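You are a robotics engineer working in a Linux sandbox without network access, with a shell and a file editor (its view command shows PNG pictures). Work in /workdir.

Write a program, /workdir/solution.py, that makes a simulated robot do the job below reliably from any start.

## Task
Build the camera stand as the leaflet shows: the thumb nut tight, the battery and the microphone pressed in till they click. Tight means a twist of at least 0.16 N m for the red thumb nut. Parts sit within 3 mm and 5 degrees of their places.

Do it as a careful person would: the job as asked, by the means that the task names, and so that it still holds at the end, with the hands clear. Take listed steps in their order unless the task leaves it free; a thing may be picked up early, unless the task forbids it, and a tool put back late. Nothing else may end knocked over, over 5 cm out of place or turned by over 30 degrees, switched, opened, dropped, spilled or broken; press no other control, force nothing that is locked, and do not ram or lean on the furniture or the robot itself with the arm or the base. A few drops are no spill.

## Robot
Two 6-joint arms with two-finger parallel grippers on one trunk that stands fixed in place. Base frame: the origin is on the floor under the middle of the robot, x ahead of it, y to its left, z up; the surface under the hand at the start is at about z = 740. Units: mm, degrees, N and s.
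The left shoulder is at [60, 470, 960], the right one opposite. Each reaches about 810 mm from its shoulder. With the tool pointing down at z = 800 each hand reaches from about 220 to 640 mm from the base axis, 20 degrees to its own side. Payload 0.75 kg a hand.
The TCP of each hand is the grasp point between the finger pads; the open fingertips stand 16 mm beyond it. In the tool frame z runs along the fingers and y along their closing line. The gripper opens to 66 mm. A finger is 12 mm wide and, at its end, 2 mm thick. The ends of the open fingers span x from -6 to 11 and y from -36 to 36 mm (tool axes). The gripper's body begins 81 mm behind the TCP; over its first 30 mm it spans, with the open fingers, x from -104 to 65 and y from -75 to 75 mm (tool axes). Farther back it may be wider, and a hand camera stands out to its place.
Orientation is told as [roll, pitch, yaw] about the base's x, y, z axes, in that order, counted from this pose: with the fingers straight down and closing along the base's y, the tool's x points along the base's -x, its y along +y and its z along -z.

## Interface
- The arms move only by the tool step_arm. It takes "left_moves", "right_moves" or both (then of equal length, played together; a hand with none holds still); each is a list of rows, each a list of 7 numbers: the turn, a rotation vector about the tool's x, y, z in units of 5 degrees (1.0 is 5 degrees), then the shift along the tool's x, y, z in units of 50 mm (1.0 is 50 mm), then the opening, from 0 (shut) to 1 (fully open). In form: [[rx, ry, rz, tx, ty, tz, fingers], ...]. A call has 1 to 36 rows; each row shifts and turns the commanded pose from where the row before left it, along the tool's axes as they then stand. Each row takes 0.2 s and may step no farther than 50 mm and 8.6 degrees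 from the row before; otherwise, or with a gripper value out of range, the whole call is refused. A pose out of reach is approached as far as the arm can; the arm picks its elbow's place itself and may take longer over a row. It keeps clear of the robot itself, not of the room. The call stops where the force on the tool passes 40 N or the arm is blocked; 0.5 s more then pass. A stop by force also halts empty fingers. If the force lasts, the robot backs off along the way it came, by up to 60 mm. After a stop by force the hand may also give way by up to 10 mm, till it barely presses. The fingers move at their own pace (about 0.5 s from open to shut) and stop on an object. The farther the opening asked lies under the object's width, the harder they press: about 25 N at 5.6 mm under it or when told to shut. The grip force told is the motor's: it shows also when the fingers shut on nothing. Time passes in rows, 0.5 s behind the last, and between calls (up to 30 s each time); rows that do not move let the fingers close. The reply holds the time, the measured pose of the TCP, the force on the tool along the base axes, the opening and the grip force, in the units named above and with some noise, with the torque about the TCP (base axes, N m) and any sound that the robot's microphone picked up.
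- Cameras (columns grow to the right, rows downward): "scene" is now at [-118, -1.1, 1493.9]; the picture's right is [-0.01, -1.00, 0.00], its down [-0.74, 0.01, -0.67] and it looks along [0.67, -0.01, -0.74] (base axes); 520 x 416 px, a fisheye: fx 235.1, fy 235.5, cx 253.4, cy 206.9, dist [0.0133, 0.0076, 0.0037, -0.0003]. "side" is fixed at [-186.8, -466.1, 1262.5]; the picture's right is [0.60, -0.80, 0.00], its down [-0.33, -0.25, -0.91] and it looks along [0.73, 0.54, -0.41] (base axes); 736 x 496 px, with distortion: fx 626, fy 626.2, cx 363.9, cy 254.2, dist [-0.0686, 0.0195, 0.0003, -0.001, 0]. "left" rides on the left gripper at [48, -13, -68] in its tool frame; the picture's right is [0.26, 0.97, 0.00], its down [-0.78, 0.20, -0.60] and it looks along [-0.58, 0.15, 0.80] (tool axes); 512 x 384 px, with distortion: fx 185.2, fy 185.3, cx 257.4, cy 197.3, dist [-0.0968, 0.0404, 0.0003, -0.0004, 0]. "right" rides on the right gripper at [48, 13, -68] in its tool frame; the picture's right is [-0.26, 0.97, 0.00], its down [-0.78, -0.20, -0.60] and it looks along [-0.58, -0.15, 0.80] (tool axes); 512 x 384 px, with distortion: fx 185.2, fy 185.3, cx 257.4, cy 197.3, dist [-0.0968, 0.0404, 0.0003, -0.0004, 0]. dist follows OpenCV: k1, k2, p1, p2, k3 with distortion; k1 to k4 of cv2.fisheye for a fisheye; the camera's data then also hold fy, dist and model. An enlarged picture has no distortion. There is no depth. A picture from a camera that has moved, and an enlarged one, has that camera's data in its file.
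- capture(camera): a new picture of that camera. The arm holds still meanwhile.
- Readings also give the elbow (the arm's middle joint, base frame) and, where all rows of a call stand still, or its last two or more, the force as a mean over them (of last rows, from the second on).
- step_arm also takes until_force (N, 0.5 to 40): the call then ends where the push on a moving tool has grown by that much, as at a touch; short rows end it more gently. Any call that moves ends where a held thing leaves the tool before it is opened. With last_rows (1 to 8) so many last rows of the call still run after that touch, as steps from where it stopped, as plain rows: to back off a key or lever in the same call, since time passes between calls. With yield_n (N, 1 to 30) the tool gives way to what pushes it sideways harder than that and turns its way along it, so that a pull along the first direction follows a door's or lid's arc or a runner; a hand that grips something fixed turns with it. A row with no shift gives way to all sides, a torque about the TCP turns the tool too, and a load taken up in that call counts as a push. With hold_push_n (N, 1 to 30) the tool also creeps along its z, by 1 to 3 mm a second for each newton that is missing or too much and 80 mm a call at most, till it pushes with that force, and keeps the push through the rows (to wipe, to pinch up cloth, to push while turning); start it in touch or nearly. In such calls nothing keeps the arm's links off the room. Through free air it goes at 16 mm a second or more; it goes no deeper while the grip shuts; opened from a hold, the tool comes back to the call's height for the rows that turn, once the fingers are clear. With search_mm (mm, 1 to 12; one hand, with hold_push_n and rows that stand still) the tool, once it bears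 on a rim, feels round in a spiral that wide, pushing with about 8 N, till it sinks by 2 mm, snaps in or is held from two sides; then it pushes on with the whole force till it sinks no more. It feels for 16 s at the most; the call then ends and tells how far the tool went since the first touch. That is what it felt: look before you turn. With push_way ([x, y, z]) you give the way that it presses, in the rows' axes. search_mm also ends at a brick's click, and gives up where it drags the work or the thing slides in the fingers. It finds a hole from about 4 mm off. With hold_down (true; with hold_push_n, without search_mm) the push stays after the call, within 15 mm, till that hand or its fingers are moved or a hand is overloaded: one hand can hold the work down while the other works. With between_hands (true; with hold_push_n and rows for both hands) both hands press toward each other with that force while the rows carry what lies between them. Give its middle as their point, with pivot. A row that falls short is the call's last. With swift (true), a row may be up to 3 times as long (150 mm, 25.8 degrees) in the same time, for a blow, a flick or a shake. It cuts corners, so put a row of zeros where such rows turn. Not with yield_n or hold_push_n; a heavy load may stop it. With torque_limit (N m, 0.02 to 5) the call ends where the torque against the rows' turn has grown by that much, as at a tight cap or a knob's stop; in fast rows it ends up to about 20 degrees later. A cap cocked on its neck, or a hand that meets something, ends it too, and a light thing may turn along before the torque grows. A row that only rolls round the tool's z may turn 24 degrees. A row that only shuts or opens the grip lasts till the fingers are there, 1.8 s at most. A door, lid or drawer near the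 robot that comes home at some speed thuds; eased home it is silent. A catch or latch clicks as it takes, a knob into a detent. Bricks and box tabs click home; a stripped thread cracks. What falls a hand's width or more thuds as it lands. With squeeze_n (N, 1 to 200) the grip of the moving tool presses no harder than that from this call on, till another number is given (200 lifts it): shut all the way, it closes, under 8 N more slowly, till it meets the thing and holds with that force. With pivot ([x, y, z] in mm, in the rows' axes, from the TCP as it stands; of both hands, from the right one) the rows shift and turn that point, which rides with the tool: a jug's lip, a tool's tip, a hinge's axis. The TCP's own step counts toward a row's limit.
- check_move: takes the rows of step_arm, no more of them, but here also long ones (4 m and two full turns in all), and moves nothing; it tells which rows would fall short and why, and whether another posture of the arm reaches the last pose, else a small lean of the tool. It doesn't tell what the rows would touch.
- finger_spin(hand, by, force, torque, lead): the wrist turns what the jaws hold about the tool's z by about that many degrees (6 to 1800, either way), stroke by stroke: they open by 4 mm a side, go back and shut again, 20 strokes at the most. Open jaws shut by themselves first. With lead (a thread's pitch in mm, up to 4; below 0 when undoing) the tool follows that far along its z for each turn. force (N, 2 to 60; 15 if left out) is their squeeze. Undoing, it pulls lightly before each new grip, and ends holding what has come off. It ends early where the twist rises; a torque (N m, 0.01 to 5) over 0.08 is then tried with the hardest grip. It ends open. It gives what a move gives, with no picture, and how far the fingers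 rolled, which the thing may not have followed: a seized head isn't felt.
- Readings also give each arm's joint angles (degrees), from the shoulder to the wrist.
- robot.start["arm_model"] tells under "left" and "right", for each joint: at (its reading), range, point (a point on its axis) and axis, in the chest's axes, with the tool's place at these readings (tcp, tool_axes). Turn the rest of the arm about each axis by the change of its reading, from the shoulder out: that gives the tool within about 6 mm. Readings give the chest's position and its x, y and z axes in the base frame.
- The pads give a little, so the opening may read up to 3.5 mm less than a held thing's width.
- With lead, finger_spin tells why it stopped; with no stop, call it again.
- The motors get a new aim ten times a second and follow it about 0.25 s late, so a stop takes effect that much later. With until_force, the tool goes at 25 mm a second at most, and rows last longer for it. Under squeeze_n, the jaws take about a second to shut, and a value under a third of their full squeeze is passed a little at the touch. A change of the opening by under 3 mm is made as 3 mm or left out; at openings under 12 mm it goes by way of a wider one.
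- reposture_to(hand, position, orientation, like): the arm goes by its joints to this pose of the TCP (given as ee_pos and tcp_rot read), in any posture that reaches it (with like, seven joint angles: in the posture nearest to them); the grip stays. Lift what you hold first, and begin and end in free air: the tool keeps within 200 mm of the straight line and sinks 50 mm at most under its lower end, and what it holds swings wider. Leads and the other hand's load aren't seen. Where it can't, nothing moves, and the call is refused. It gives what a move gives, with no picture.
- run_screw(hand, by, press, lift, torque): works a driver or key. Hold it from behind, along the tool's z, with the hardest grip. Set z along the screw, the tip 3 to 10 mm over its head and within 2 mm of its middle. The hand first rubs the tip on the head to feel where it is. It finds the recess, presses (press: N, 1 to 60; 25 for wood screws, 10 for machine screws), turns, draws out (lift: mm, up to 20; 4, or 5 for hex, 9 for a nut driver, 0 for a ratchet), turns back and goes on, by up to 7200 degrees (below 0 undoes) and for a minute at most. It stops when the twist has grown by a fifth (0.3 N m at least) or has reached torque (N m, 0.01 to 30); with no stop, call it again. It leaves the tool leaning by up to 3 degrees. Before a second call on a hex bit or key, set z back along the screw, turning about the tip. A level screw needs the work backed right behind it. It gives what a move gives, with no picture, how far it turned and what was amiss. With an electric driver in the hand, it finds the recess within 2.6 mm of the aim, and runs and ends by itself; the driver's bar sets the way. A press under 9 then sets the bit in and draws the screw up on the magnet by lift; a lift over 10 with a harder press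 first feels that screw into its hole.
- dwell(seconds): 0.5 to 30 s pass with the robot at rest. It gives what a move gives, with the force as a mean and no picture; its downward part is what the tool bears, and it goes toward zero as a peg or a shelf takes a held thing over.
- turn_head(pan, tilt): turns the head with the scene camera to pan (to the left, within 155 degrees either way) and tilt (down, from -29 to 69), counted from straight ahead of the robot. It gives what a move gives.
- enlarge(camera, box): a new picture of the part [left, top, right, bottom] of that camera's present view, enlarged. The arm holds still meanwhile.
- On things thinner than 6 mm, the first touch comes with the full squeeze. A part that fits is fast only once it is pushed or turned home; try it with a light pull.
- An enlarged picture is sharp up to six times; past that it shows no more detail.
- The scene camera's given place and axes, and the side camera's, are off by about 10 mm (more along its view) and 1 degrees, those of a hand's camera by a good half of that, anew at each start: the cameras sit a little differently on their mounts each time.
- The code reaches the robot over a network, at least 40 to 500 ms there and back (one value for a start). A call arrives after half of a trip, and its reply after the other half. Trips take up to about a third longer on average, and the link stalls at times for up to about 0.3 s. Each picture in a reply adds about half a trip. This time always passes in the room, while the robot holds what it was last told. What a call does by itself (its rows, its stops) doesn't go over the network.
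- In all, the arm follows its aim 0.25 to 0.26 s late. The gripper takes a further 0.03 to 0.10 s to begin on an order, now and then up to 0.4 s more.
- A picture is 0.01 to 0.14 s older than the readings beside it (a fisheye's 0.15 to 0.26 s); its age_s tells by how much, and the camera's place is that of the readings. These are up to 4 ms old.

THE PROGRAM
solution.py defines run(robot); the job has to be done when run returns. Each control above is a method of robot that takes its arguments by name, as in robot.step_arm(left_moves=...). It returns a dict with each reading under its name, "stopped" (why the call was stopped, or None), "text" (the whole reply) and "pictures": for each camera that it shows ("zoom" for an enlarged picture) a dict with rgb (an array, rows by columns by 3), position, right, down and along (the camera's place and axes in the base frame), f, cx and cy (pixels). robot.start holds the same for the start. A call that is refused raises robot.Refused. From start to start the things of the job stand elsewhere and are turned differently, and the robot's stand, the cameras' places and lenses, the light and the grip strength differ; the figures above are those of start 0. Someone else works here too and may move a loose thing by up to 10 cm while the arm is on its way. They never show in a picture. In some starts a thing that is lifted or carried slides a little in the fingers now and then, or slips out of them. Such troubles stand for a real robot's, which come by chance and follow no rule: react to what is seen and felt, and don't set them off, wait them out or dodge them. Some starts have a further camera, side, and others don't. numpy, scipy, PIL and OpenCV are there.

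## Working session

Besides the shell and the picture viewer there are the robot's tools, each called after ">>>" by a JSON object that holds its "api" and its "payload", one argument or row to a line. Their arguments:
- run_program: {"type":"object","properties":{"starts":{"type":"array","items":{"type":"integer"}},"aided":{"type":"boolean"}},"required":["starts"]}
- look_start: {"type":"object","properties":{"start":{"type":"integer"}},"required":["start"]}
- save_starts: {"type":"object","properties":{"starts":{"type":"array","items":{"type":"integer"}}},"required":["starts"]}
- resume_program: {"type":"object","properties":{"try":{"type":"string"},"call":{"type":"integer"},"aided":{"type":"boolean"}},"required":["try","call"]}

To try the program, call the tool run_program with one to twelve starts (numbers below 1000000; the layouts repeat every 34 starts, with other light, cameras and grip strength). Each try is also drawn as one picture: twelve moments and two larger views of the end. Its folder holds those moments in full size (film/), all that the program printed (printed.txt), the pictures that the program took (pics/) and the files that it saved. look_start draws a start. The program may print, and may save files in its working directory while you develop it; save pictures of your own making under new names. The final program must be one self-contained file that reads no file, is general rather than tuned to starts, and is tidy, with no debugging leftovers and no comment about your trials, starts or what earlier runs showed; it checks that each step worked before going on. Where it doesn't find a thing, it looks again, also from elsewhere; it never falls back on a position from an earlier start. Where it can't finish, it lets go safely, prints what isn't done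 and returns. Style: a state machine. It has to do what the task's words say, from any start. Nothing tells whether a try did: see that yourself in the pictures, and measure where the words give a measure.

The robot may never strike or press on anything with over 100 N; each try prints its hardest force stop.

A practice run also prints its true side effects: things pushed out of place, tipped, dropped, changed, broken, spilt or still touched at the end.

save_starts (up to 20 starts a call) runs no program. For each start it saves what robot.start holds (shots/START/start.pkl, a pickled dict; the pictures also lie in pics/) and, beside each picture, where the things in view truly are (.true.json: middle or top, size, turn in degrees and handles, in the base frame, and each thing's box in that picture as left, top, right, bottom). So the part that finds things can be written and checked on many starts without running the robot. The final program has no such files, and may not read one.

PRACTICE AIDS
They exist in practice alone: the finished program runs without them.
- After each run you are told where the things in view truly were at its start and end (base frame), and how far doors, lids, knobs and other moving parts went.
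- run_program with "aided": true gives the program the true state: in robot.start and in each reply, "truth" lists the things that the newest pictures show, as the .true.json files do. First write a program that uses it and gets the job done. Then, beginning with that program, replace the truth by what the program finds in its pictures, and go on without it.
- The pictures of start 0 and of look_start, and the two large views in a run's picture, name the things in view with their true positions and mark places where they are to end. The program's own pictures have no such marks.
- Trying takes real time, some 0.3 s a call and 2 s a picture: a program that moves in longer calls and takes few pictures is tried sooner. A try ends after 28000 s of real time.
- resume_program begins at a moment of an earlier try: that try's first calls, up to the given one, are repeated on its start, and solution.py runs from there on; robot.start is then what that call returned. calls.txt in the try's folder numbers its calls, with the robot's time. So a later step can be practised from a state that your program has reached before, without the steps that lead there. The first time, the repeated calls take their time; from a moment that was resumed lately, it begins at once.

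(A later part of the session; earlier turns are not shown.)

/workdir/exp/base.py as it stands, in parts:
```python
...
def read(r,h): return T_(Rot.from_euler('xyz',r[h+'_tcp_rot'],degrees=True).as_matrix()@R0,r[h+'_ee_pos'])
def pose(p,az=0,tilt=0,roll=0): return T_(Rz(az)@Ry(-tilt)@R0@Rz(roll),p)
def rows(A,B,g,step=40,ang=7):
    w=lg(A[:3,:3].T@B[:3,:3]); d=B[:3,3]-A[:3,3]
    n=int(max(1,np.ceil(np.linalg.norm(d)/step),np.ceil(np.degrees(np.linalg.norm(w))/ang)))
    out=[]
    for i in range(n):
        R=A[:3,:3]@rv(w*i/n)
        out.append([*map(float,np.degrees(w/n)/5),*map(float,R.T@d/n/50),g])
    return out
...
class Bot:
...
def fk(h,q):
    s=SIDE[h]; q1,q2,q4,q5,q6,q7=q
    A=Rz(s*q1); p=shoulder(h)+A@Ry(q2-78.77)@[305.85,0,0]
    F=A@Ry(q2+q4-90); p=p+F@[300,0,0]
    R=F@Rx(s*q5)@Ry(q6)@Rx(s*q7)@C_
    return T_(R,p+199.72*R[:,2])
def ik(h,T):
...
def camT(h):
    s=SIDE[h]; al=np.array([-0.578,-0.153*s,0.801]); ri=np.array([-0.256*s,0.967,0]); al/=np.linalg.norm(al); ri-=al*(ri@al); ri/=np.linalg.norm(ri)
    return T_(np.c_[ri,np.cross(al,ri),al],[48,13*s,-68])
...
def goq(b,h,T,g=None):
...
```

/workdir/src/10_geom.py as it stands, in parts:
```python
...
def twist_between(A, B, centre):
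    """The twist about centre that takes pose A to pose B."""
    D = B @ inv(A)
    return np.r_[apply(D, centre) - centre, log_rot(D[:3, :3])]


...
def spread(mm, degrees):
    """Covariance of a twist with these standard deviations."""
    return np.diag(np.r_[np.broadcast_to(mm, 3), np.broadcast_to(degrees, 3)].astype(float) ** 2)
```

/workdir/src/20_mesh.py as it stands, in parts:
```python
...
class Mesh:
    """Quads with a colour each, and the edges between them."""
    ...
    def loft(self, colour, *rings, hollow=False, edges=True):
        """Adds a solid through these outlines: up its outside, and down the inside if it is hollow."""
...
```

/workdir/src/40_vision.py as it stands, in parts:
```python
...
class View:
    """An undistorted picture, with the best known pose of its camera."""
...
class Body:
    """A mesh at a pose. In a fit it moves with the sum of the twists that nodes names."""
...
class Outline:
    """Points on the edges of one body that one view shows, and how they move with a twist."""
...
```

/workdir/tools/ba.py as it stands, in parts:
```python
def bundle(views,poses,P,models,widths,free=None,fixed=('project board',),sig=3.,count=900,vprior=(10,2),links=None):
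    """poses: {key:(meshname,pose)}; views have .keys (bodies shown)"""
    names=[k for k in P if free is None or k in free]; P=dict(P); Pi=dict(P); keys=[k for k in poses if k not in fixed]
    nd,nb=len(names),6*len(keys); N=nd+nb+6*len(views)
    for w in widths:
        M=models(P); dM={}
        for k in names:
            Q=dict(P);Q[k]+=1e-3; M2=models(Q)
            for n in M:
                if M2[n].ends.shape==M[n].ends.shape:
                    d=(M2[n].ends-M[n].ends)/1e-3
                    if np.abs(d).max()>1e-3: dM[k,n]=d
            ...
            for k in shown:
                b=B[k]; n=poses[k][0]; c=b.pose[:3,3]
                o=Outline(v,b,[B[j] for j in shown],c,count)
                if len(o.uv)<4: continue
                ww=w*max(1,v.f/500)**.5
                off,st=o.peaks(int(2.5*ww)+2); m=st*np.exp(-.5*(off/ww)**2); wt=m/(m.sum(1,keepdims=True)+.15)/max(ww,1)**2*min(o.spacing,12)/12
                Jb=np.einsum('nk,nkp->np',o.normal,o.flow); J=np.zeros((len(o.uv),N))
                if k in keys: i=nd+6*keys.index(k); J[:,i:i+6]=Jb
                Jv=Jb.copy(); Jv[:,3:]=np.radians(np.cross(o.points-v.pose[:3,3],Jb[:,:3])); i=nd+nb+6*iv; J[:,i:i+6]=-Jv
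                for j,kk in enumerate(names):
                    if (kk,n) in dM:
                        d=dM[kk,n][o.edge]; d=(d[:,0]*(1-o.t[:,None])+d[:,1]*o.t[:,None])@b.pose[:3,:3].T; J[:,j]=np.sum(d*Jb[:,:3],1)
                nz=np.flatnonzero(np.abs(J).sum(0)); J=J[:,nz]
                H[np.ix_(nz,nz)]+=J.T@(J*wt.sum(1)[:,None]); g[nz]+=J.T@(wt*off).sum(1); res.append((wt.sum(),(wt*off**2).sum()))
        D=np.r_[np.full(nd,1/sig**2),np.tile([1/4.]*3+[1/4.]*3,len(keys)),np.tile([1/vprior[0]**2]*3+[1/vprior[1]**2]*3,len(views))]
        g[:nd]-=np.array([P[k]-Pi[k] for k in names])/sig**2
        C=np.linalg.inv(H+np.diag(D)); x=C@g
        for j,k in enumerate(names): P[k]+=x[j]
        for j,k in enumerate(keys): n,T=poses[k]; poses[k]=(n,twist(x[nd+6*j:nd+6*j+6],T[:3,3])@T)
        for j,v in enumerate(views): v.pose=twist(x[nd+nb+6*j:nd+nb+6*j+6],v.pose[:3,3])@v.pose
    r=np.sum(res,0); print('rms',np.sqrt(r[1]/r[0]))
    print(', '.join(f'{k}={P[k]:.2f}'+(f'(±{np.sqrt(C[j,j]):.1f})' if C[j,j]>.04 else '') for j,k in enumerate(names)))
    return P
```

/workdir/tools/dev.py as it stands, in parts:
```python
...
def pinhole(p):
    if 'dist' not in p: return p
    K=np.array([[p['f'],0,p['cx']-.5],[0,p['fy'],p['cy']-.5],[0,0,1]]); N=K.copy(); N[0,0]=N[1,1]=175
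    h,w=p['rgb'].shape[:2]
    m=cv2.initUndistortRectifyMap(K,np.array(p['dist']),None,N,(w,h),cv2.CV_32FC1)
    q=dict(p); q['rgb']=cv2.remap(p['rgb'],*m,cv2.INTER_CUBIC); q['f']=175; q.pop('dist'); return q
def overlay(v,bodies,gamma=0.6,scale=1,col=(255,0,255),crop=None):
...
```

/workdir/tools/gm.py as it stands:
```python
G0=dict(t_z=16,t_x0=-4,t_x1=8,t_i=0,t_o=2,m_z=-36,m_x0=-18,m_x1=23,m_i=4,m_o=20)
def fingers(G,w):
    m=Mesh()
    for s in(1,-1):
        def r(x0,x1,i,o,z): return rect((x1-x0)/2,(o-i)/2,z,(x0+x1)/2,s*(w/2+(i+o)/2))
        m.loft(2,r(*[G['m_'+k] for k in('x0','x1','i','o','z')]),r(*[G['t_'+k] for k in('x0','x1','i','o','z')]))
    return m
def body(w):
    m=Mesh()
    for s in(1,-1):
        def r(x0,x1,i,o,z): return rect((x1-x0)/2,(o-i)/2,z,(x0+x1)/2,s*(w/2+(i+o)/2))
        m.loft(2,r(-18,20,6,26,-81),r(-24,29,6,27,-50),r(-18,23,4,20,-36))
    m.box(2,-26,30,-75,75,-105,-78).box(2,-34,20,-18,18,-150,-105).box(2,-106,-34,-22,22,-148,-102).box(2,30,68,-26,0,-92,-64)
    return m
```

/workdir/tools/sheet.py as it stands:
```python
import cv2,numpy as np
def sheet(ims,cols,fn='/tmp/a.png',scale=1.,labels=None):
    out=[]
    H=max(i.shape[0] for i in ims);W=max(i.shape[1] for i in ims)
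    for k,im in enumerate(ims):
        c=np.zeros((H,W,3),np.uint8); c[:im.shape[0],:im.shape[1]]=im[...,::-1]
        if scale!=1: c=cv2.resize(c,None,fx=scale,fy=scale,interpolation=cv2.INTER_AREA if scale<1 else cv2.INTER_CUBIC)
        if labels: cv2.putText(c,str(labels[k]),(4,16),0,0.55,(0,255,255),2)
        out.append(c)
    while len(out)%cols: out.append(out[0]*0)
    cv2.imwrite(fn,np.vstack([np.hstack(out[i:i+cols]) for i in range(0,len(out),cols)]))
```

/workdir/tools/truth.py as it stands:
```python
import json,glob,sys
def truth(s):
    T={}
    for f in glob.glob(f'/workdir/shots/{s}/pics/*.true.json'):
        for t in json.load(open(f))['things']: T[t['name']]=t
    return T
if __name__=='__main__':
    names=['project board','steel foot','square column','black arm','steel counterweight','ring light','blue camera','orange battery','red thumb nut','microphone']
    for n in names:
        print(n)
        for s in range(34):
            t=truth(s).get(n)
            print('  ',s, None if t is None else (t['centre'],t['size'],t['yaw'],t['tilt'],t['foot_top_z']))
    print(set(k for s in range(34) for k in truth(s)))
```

View /tmp/a.png

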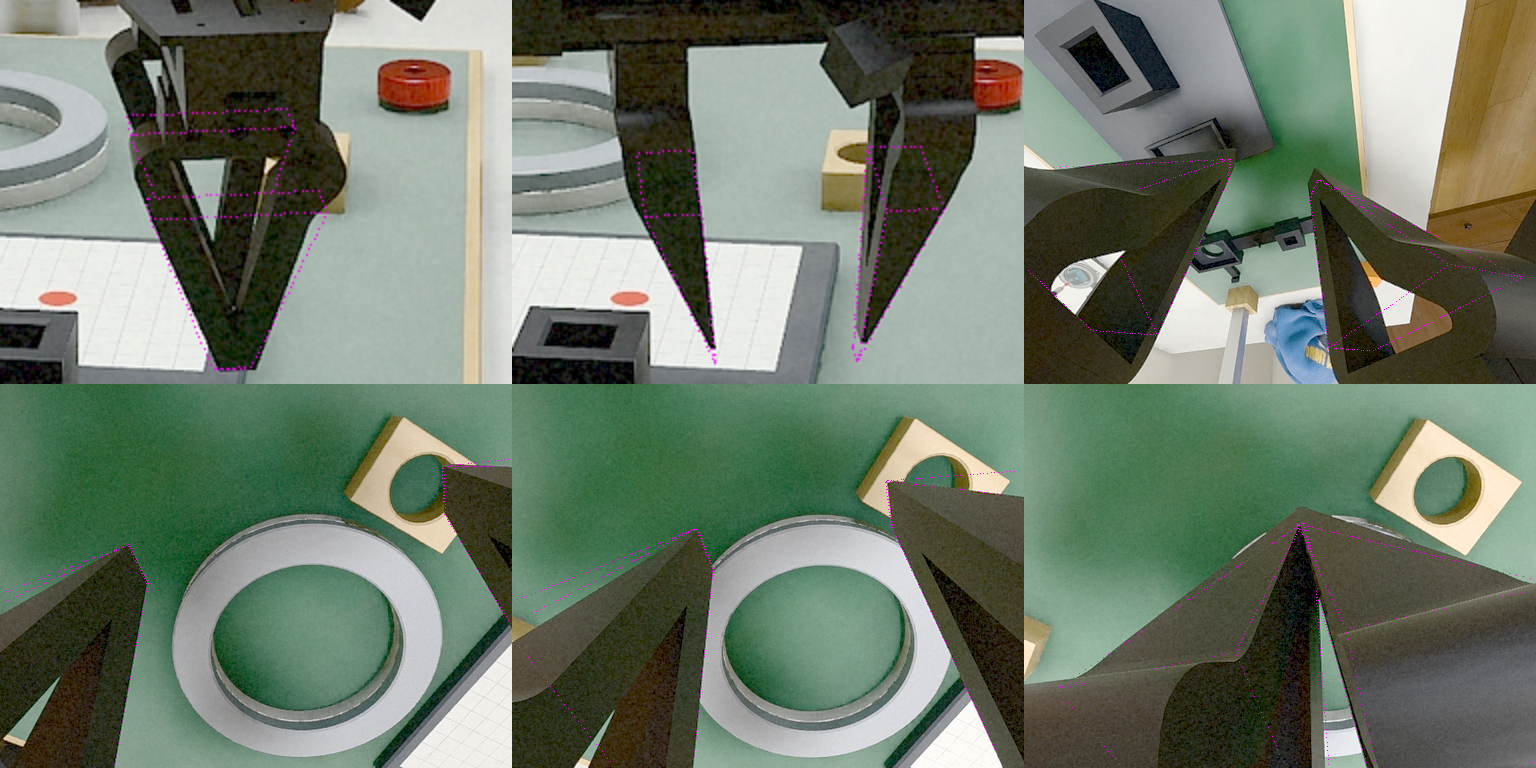

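```bash
cd /workdir; python3 - <<'E'
import re
s=open('tools/ba.py').read()
s=s.replace("N=nd+nb+6*len(views)","grp=[getattr(v,'group',id(v)) for v in views]; gs=list(dict.fromkeys(grp)); gi=[gs.index(g) for g in grp]; N=nd+nb+6*len(gs)")
s=s.replace("i=nd+nb+6*iv;","i=nd+nb+6*gi[iv];").replace("*3,len(views))]","*3,len(gs))]").replace("x[nd+nb+6*j:nd+nb+6*j+6],v.pose","x[nd+nb+6*gi[j]:nd+nb+6*gi[j]+6],v.pose")
s=s.replace("        C=np.linalg.inv","        for v,j in zip(views,gi):\n            if hasattr(v,'nominal'): g[nd+nb+6*j:nd+nb+6*j+6]+=twist_between(v.pose,v.nominal,v.pose[:3,3])*D[nd+nb+6*j:nd+nb+6*j+6]/gi.count(j)\n        C=np.linalg.inv")
open('tools/ba.py','w').write(s)
E
cat > tools/gm2.py <<'E'
G0=dict(t_z=16,t_x0=-3,t_x1=8,t_i=0,t_o=2,m_z=-20,a_x0=-15,a_x1=20,b_x0=-15,b_x1=20,a_i0=3,a_i1=3,b_o0=14,b_o1=14,t_dz=0)
def fingers(G,w):
    m=Mesh(); g=G
    for s in(1,-1):
        lo=np.array([[g['b_x1'],g['b_o1'],g['m_z']],[g['b_x0'],g['b_o0'],g['m_z']],[g['a_x0'],g['a_i0'],g['m_z']],[g['a_x1'],g['a_i1'],g['m_z']]],float)
        hi=np.array([[g['t_x1'],g['t_o'],g['t_z']],[g['t_x0'],g['t_o'],g['t_z']+g['t_dz']],[g['t_x0'],g['t_i'],g['t_z']+g['t_dz']],[g['t_x1'],g['t_i'],g['t_z']]],float)
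        m.loft(2,*[((r+[0,w/2,0])*[1,s,1])[::s] for r in(lo,hi)])
    k=m.ends[:,:,2].max(1)>0; m.ends,m.sides,m.sharp=m.ends[k],m.sides[k],m.sharp[k]&False
    return m
E
cat > /tmp/g3.py <<'E'
exec(open('/workdir/tools/dev.py').read()); exec(open('/workdir/tools/pm.py').read()); exec(open('/workdir/tools/gm2.py').read()); exec(open('/workdir/tools/ba.py').read())
ns={}; exec(open('/workdir/exp/base.py').read(),ns); camT=ns['camT']
L=pickle.load(open('/workdir/runs/006_start3/log.pkl','rb')); L5=pickle.load(open('/workdir/runs/005_start0/log.pkl','rb'))
G=dict(G0)
def mods(G): return {w:fingers(G,w) for w in(66,40,20,0)}
poses={w:(w,np.eye(4)) for w in(66,40,20,0)}
V=[]
def add(p,h,w,group):
    v=View(p,camT(h),('c',)); v.keys=[w]; v.group=group; v.nominal=camT(h); v.h=h; V.append(v); return v
def solve(vs):
    for v in vs:
        v.pose=v.nominal; v.covers=[]
    class F(Fit):
        def outlines(s,count):
            out=[]
            for v in s.views:
                b=Body(fingers(G,v.keys[0]),np.eye(4)); o=Outline(v,b,[b],s.centre,count); o.flow=-o.flow
                if len(o.uv)>3: out.append(o)
            return out
    F(vs,[],{'c':spread(4,.5)},vs[0].pose[:3,3]).solve()
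for i,w in zip(range(41,45),(66,40,20,0)): add(L[i]['pic'],'right',w,'3r')
for i in(22,26,30,32,38): add(L[i]['pic'],'right',66,'3r')
for i in(3,6,9,12): add(L[i]['pic'],'left',40,'3l')
for i in(17,21,25,29,31): add(L5[i]['pic'],'left',66,'0l')
for i in(41,47): add(L5[i]['pic'],'right',66,'0r')
for i,w in zip(range(68,72),(66,40,20,0)): add(pinhole(L5[i]['pic']),'right',w,'0r')
n0=len(V)
groups=lambda:[[v for v in V if v.group==g] for g in dict.fromkeys(v.group for v in V)]
for vs in groups(): solve(vs)
free=['t_x0','a_x0','b_x1','a_i0','a_i1','a_x1','b_o1','t_o','t_dz']
G=bundle(V,poses,G,mods,[4,4,3,3,2,1.5,1,1],free=free,fixed=list(poses),count=300,vprior=(4,.3))
for s in range(34):
    d=pickle.load(open(f'/workdir/shots/{s}/start.pkl','rb'))
    for h in('left','right'): add(pinhole(d['pictures'][h]),h,66,(s,h))
for it in range(2):
    for vs in groups(): solve(vs)
    G=bundle(V,poses,G,mods,[2,1.5,1,1,1],free=free+['t_x1'],fixed=list(poses),count=300,vprior=(4,.3))
for h in('left','right'):
    X=np.array([twist_between(camT(h),v.pose,camT(h)[:3,3]) for v in V[n0:] if v.h==h]); print(h,X.mean(0),np.median(X,0),X.std(0),np.abs(X).max(0))
for vs in groups(): 
    v=vs[0]
    if v.group in('3r','3l','0l','0r',(3,'left'),(3,'right'),(0,'left'),(0,'right')): print(v.group,twist_between(v.nominal,v.pose,v.nominal[:3,3]))
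print({k:round(float(x),2) for k,x in G.items()})
sheet([overlay(V[i],[Body(fingers(G,V[i].keys[0]),np.eye(4))],.5) for i in(0,1,2,3,9,15)],3)
E
python3 /tmp/g3.py
```

```text
rms 0.4675918587339549
t_x0=-2.06, t_o=1.47(±0.2), a_x0=-14.12(±0.3), a_x1=19.49(±0.3), b_x1=15.50(±0.2), a_i0=3.30, a_i1=2.18, b_o1=16.80(±0.5), t_dz=-0.07(±0.2)
rms 0.38333461985092276
t_x0=-1.49(±0.5), t_x1=8.43(±0.5), t_o=1.57, a_x0=-13.66(±0.5), a_x1=19.15(±0.5), b_x1=15.97(±0.5), a_i0=3.30, a_i1=2.16, b_o1=16.64(±0.4), t_dz=-0.15
rms 0.352622732456404
t_x0=-1.41(±0.5), t_x1=8.51(±0.5), t_o=1.56, a_x0=-13.48(±0.5), a_x1=18.32(±0.6), b_x1=16.08(±0.5), a_i0=3.26, a_i1=2.10, b_o1=16.52(±0.4), t_dz=-0.18
left [-0.13 -0.1  -0.78  0.02 -0.02 -0.03] [ 0.22 -0.43 -0.61  0.02 -0.02 -0.02] [4.89 3.42 5.22 0.12 0.06 0.18] [11.6   9.59 12.01  0.3   0.15  0.58]
right [ 0.25 -0.82  0.95 -0.04  0.02  0.1 ] [ 0.14 -1.16  1.77 -0.02  0.03  0.12] [4.6  3.8  4.99 0.16 0.08 0.27] [11.11  9.57  9.94  0.38  0.19  0.6 ]
3r [-0.6  -5.96 -3.01  0.19 -0.04  0.26]
3l [-3.71  5.18  2.68 -0.28  0.08  0.2 ]
0l [ 0.87  1.67  0.13  0.25 -0.1  -0.47]
0r [ 0.06  4.38  2.45 -0.28  0.18  0.9 ]
(0, 'left') [ 0.56  1.97  1.49  0.17 -0.01 -0.3 ]
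(0, 'right') [ 0.12  3.71  3.05 -0.38  0.09  0.55]
(3, 'left') [-3.66  5.31  3.2  -0.24  0.02  0.22]
(3, 'right') [-0.62 -6.31 -2.31  0.05 -0.11  0.09]
{'t_z': 16.0, 't_x0': -1.41, 't_x1': 8.51, 't_i': 0.0, 't_o': 1.56, 'm_z': -20.0, 'a_x0': -13.48, 'a_x1': 18.32, 'b_x0': -15.0, 'b_x1': 16.08, 'a_i0': 3.26, 'a_i1': 2.1, 'b_o0': 14.0, 'b_o1': 16.52, 't_dz': -0.18}
```

View /tmp/a.png

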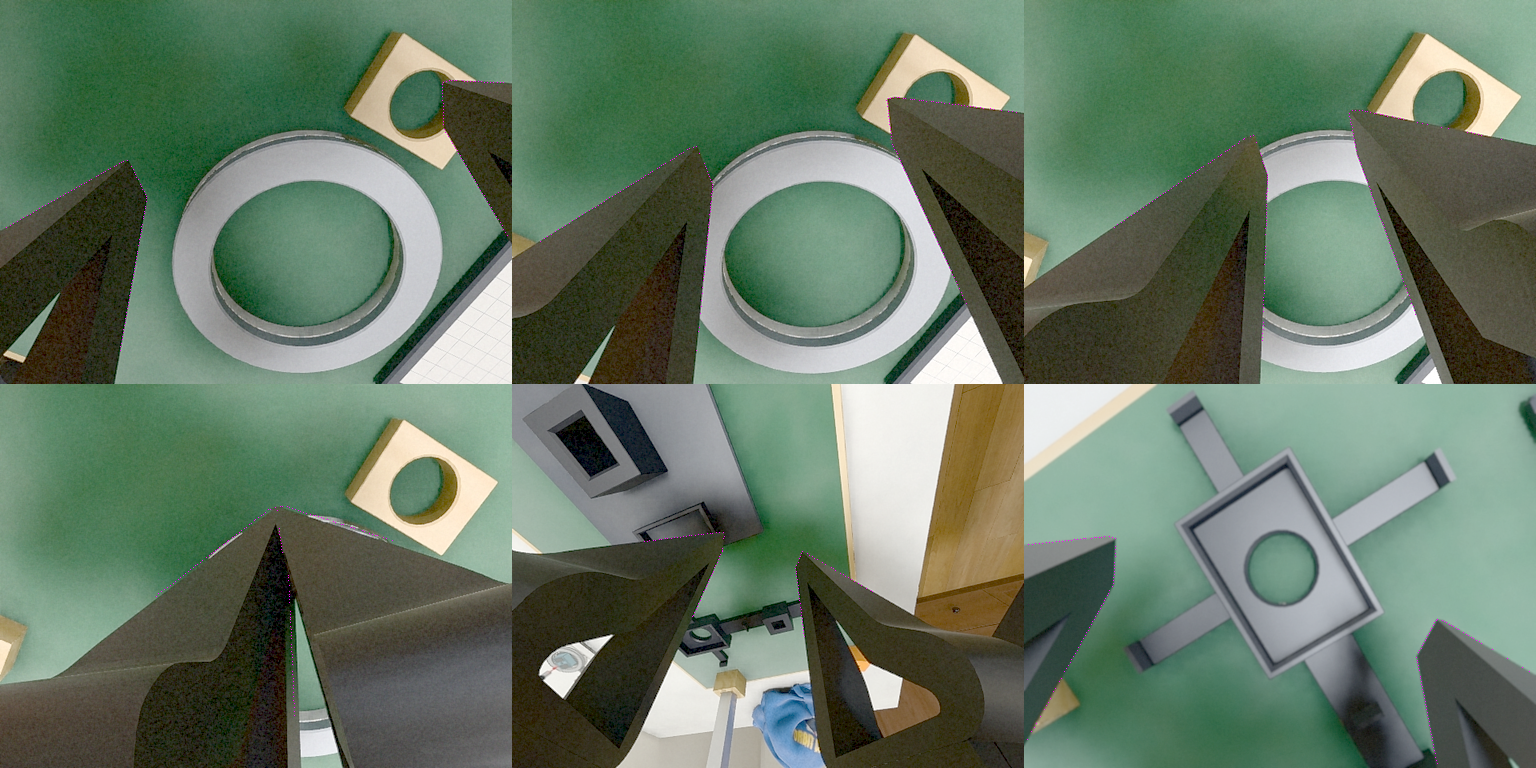

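```bash
cd /workdir
cat > exp/e4.py <<'E'
def run(robot):
    b=Bot(robot); rng=np.random.default_rng(1); D=[]
    TR={t['name']:t for t in robot.start['truth']}
    def mv(h,q,n,g=0.):
        q0=ik(h,b.cmd[h]); rr=[];A=b.cmd[h]
        for i in range(1,n+1):
            B=fk(h,q0+(q-q0)*(1-np.cos(np.pi*i/n))/2); rr+=rows(A,B,g,48,8); A=B
        b.r=r=robot.step_arm(**{h+'_moves':rr+[[0,0,0,0,0,0,g]]*2}); b.cmd[h]=A
        D.append(dict(h=h,q=q,q0=q0,r={k:v for k,v in r.items() if k not in('pictures','truth')},tag=tag)); return r
    for h,s in(('left',1),('right',-1)):
        tag='free'
        for P in (pose([350,300*s,950],-30*s,10),pose([480,150*s,930],-40*s,40,40)):
            goq(b,h,P,0); q=ik(h,P)
            for i in range(14): mv(h,q+rng.choice([-1,1],6)*rng.uniform(.8,2.2,6),5)
        goq(b,h,pose([300,480*s,1030]))
    h='left'; c=TR['steel foot']['centre']; tag='press'
    P=pose([c[0],c[1]-50,800],-45,35); goq(b,h,pose([c[0]-30,c[1],900],-45,35)); goq(b,h,P)
    for i in range(16):
        P=P.copy(); P[2,3]-=4; r=mv(h,ik(h,P),2)
        if r['stopped'] or r['left_force'][2]>25: break
    print(r['text'])
    P=P.copy(); P[2,3]=860; goq(b,h,P)
    pickle.dump(D,open('log.pkl','wb'))
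E
cat exp/base.py exp/e4.py > solution.py; grep -h -o '{"name": "leaflet[^}]*}' shots/*/pics/*.true.json | sort | uniq | head -5; grep -l leaflet shots/*/pics/*.true.json | head
```

```text
{"name": "leaflet", "centre": [780.0, 113.0, 873.0], "size": [420.0, 193.0, 265.0], "yaw": -100.0, "tilt": 0, "foot_top_z": [740.0, 1005.0], "box": [-9, 198, 264, 387]}
{"name": "leaflet", "centre": [780.0, 113.0, 873.0], "size": [420.0, 193.0, 265.0], "yaw": -100.0, "tilt": 0, "foot_top_z": [740.0, 1005.0], "box": [14, 73, 279, 316]}
{"name": "leaflet", "centre": [780.0, 113.0, 873.0], "size": [420.0, 193.0, 265.0], "yaw": -100.0, "tilt": 0, "foot_top_z": [740.0, 1005.0], "box": [244, 65, 351, 152]}
{"name": "leaflet", "centre": [780.0, 113.0, 873.0], "size": [420.0, 193.0, 265.0], "yaw": -100.0, "tilt": 0, "foot_top_z": [740.0, 1005.0], "box": [269, 221, 443, 396]}
{"name": "leaflet", "centre": [788.0, 65.0, 873.0], "size": [420.0, 193.0, 265.0], "yaw": -86.0, "tilt": 0, "foot_top_z": [740.0, 1005.0], "box": [10, 219, 268, 454]}
shots/11/pics/000_left.true.json
shots/11/pics/000_right.true.json
shots/11/pics/000_scene.true.json
shots/11/pics/000_side.true.json
shots/28/pics/000_left.true.json
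shots/28/pics/000_right.true.json
shots/28/pics/000_scene.true.json
shots/28/pics/000_side.true.json
shots/8/pics/000_left.true.json
shots/8/pics/000_right.true.json
```

>>> {"api": "run_program", "payload": {
  "starts": [0,4],
  "aided": true
}}

```text
start 0: the program ran to its end; ended at 206 s after 90 calls; force stops 0; side effects: none; picture: runs/007_start0/film.png
truly, at the start (base frame, mm): square column middle [598.0, 372.0, 836.0], turned -90.0 degrees; black arm middle [521.0, 245.0, 767.0], turned 0.0 degrees; steel counterweight middle [411.0, -259.0, 761.0], turned -30.0 degrees; ring light middle [562.0, -237.0, 758.0], turned -85.0 degrees; blue camera middle [339.0, 10.0, 761.0], turned 144.0 degrees; orange battery middle [427.0, 361.0, 762.0], turned -17.0 degrees; red thumb nut middle [703.0, -186.0, 747.0], turned 23.0 degrees; microphone middle [612.0, -89.0, 761.0], turned 179.0 degrees; steel foot middle [518.0, 13.0, 771.0], turned -90.0 degrees; project board middle [523.0, 10.0, 759.0], turned -90.0 degrees
truly, at the end (base frame, mm): square column middle [598.0, 372.0, 836.0], turned -90.0 degrees; black arm middle [521.0, 245.0, 767.0], turned 0.0 degrees; steel counterweight middle [411.0, -259.0, 761.0], turned -30.0 degrees; ring light middle [562.0, -237.0, 758.0], turned -85.0 degrees; blue camera middle [339.0, 10.0, 761.0], turned 144.0 degrees; orange battery middle [427.0, 361.0, 762.0], turned -17.0 degrees; red thumb nut middle [703.0, -186.0, 747.0], turned 23.0 degrees; microphone middle [612.0, -86.0, 761.0], turned 89.0 degrees; steel foot middle [518.0, 13.0, 771.0], turned -90.0 degrees; project board middle [523.0, 10.0, 759.0], turned -90.0 degrees; leaflet middle [858.0, 40.0, 873.0],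 turned -96.0 degrees; beige base plate middle [597.0, 0.0, 401.0], turned -88.0 degrees
time_s: 202.1
left_ee_pos: [526.6, -49.0, 778.2]
left_tcp_rot: [-0.5, -38.5, -44.7]
left_force: [-10.8, 12.3, 25.0]
left_mean force: [-11.42, 12.61, 24.68]
left_torque: [0.28, 0.29, 0.06]
left_width: 0.0
left_finger_force: 18.7
left_joint angles: [48.6, 62.9, 0.0, 48.3, -3.7, 30.3, 6.2]
left_elbow: [255.2, 249.1, 1042.8]
right_ee_pos: [300.0, -478.5, 1028.2]
right_tcp_rot: [0.8, 0.3, -0.2]
right_force: [0.3, -0.3, -0.2]
right_mean force: [0.57, -0.02, -0.33]
right_torque: [-0.01, -0.01, -0.05]
right_width: 0.0
right_finger_force: 18.6
right_joint angles: [-2.7, -21.9, 0.0, 118.2, 0.8, 84.1, -2.6]
right_elbow: [3.0, -467.1, 1261.1]
left joints allow a turn about the tool's z of: [180.0, -170.0]
chest position: [-0.4, 0.2, 960.0]
chest axes: [[1.0, 0.0, 0.0006], [0.0, 1.0, -0.0002], [-0.0006, 0.0002, 1.0]]
head pan, tilt: [-0.7, 47.8]

start 4: the program ran to its end; ended at 209 s after 88 calls; force stops 0; side effects: none; picture: runs/007_start4/film.png
truly, at the start (base frame, mm): square column middle [548.0, 372.0, 836.0], turned -90.0 degrees; black arm middle [471.0, 245.0, 767.0], turned 0.0 degrees; steel counterweight middle [572.0, -428.0, 752.0], turned -169.0 degrees; ring light middle [456.0, -269.0, 758.0], turned 83.0 degrees; blue camera middle [288.0, -76.0, 761.0], turned 65.0 degrees; orange battery middle [631.0, 459.0, 753.0], turned -149.0 degrees; red thumb nut middle [649.0, -290.0, 747.0], turned 131.0 degrees; microphone middle [617.0, -43.0, 761.0], turned 64.0 degrees; steel foot middle [468.0, 13.0, 771.0], turned -90.0 degrees; project board middle [473.0, 10.0, 759.0], turned -90.0 degrees
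truly, at the end (base frame, mm): square column middle [548.0, 372.0, 836.0], turned -90.0 degrees; black arm middle [472.0, 245.0, 767.0], turned 0.0 degrees; steel counterweight middle [572.0, -428.0, 752.0], turned -169.0 degrees; ring light middle [456.0, -269.0, 758.0], turned 83.0 degrees; blue camera middle [288.0, -76.0, 761.0], turned 65.0 degrees; orange battery middle [631.0, 459.0, 753.0], turned -149.0 degrees; red thumb nut middle [649.0, -290.0, 747.0], turned 131.0 degrees; microphone middle [614.0, -42.0, 761.0], turned 154.0 degrees; steel foot middle [468.0, 13.0, 771.0], turned -90.0 degrees; project board middle [473.0, 10.0, 759.0], turned -90.0 degrees; leaflet middle [793.0, 11.0, 873.0], turned -85.0 degrees
time_s: 204.6
left_ee_pos: [476.2, -48.1, 785.3]
left_tcp_rot: [-0.4, -38.4, -45.0]
left_force: [-8.3, 10.6, 25.4]
left_mean force: [-8.31, 10.66, 25.02]
left_torque: [0.41, 0.35, 0.04]
left_width: 0.0
left_finger_force: 18.7
left_joint angles: [52.5, 54.4, 0.0, 64.5, -10.7, 23.4, 15.7]
left_elbow: [229.9, 248.9, 1086.0]
right_ee_pos: [300.0, -479.8, 1027.7]
right_tcp_rot: [0.8, 0.0, -0.3]
right_force: [1.2, -0.4, 0.6]
right_mean force: [1.48, 0.03, -0.14]
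right_torque: [0.05, -0.04, 0.01]
right_width: 0.0
right_finger_force: 17.6
right_joint angles: [-3.0, -22.1, 0.0, 118.4, 0.8, 83.8, -2.9]
right_elbow: [1.9, -467.1, 1260.0]
left joints allow a turn about the tool's z of: [190.0, -160.0]
chest position: [-0.7, 0.2, 960.1]
chest axes: [[1.0, 0.0, 0.0005], [0.0, 1.0, -0.0002], [-0.0005, 0.0002, 1.0]]
head pan, tilt: [21.4, 47.9]
```

```bash
cd /workdir && ls -la . src tools exp runs
```

```text
.:
total 48
drwxr-xr-x  9 agent agent 4096 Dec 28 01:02 .
drwxr-xr-x 22 root  root  4096 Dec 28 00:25 ..
drwxr-xr-x  2 agent agent 4096 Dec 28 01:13 exp
drwxr-xr-x  2 agent agent 4096 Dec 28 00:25 pics
drwxr-xr-x  8 agent agent 4096 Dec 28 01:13 runs
drwxr-xr-x 36 agent agent 4096 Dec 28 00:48 shots
-rw-r--r--  1 agent agent 5454 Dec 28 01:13 solution.py
drwxr-xr-x  2 agent agent 4096 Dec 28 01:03 src
drwxr-xr-x  3 agent agent 4096 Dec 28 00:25 start0
drwxr-xr-x  2 agent agent 4096 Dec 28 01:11 tools

exp:
total 52
drwxr-xr-x 2 agent agent  4096 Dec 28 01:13 .
drwxr-xr-x 9 agent agent  4096 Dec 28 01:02 ..
-rw-r--r-- 1 agent agent 17290 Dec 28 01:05 ba1.pkl
-rw-r--r-- 1 agent agent  4274 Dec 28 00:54 base.py
-rw-r--r-- 1 agent agent  1374 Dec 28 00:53 e1.py
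-rw-r--r-- 1 agent agent  2555 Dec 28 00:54 e2.py
-rw-r--r-- 1 agent agent  1648 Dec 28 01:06 e3.py
-rw-r--r-- 1 agent agent  1180 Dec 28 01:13 e4.py

runs:
total 32
drwxr-xr-x 8 agent agent 4096 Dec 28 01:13 .
drwxr-xr-x 9 agent agent 4096 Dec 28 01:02 ..
drwxr-xr-x 4 agent agent 4096 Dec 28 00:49 003_start0
drwxr-xr-x 4 agent agent 4096 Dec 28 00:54 004_start0
drwxr-xr-x 4 agent agent 4096 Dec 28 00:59 005_start0
drwxr-xr-x 4 agent agent 4096 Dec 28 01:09 006_start3
drwxr-xr-x 4 agent agent 4096 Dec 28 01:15 007_start0
drwxr-xr-x 4 agent agent 4096 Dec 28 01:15 007_start4

src:
total 40
drwxr-xr-x 2 agent agent  4096 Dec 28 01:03 .
drwxr-xr-x 9 agent agent  4096 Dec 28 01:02 ..
-rw-r--r-- 1 agent agent   493 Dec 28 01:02 00_head.py
-rw-r--r-- 1 agent agent  2745 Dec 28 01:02 10_geom.py
-rw-r--r-- 1 agent agent  5823 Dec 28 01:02 20_mesh.py
-rw-r--r-- 1 agent agent 12753 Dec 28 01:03 40_vision.py

tools:
total 40
drwxr-xr-x 2 agent agent 4096 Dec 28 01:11 .
drwxr-xr-x 9 agent agent 4096 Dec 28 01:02 ..
-rw-r--r-- 1 agent agent 2885 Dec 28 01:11 ba.py
-rw-r--r-- 1 agent agent 1223 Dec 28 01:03 dev.py
-rw-r--r-- 1 agent agent  694 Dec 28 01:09 gm.py
-rw-r--r-- 1 agent agent  670 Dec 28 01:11 gm2.py
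-rw-r--r-- 1 agent agent 4518 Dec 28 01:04 pm.py
-rw-r--r-- 1 agent agent  626 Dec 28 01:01 sheet.py
-rw-r--r-- 1 agent agent  631 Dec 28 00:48 truth.py
```

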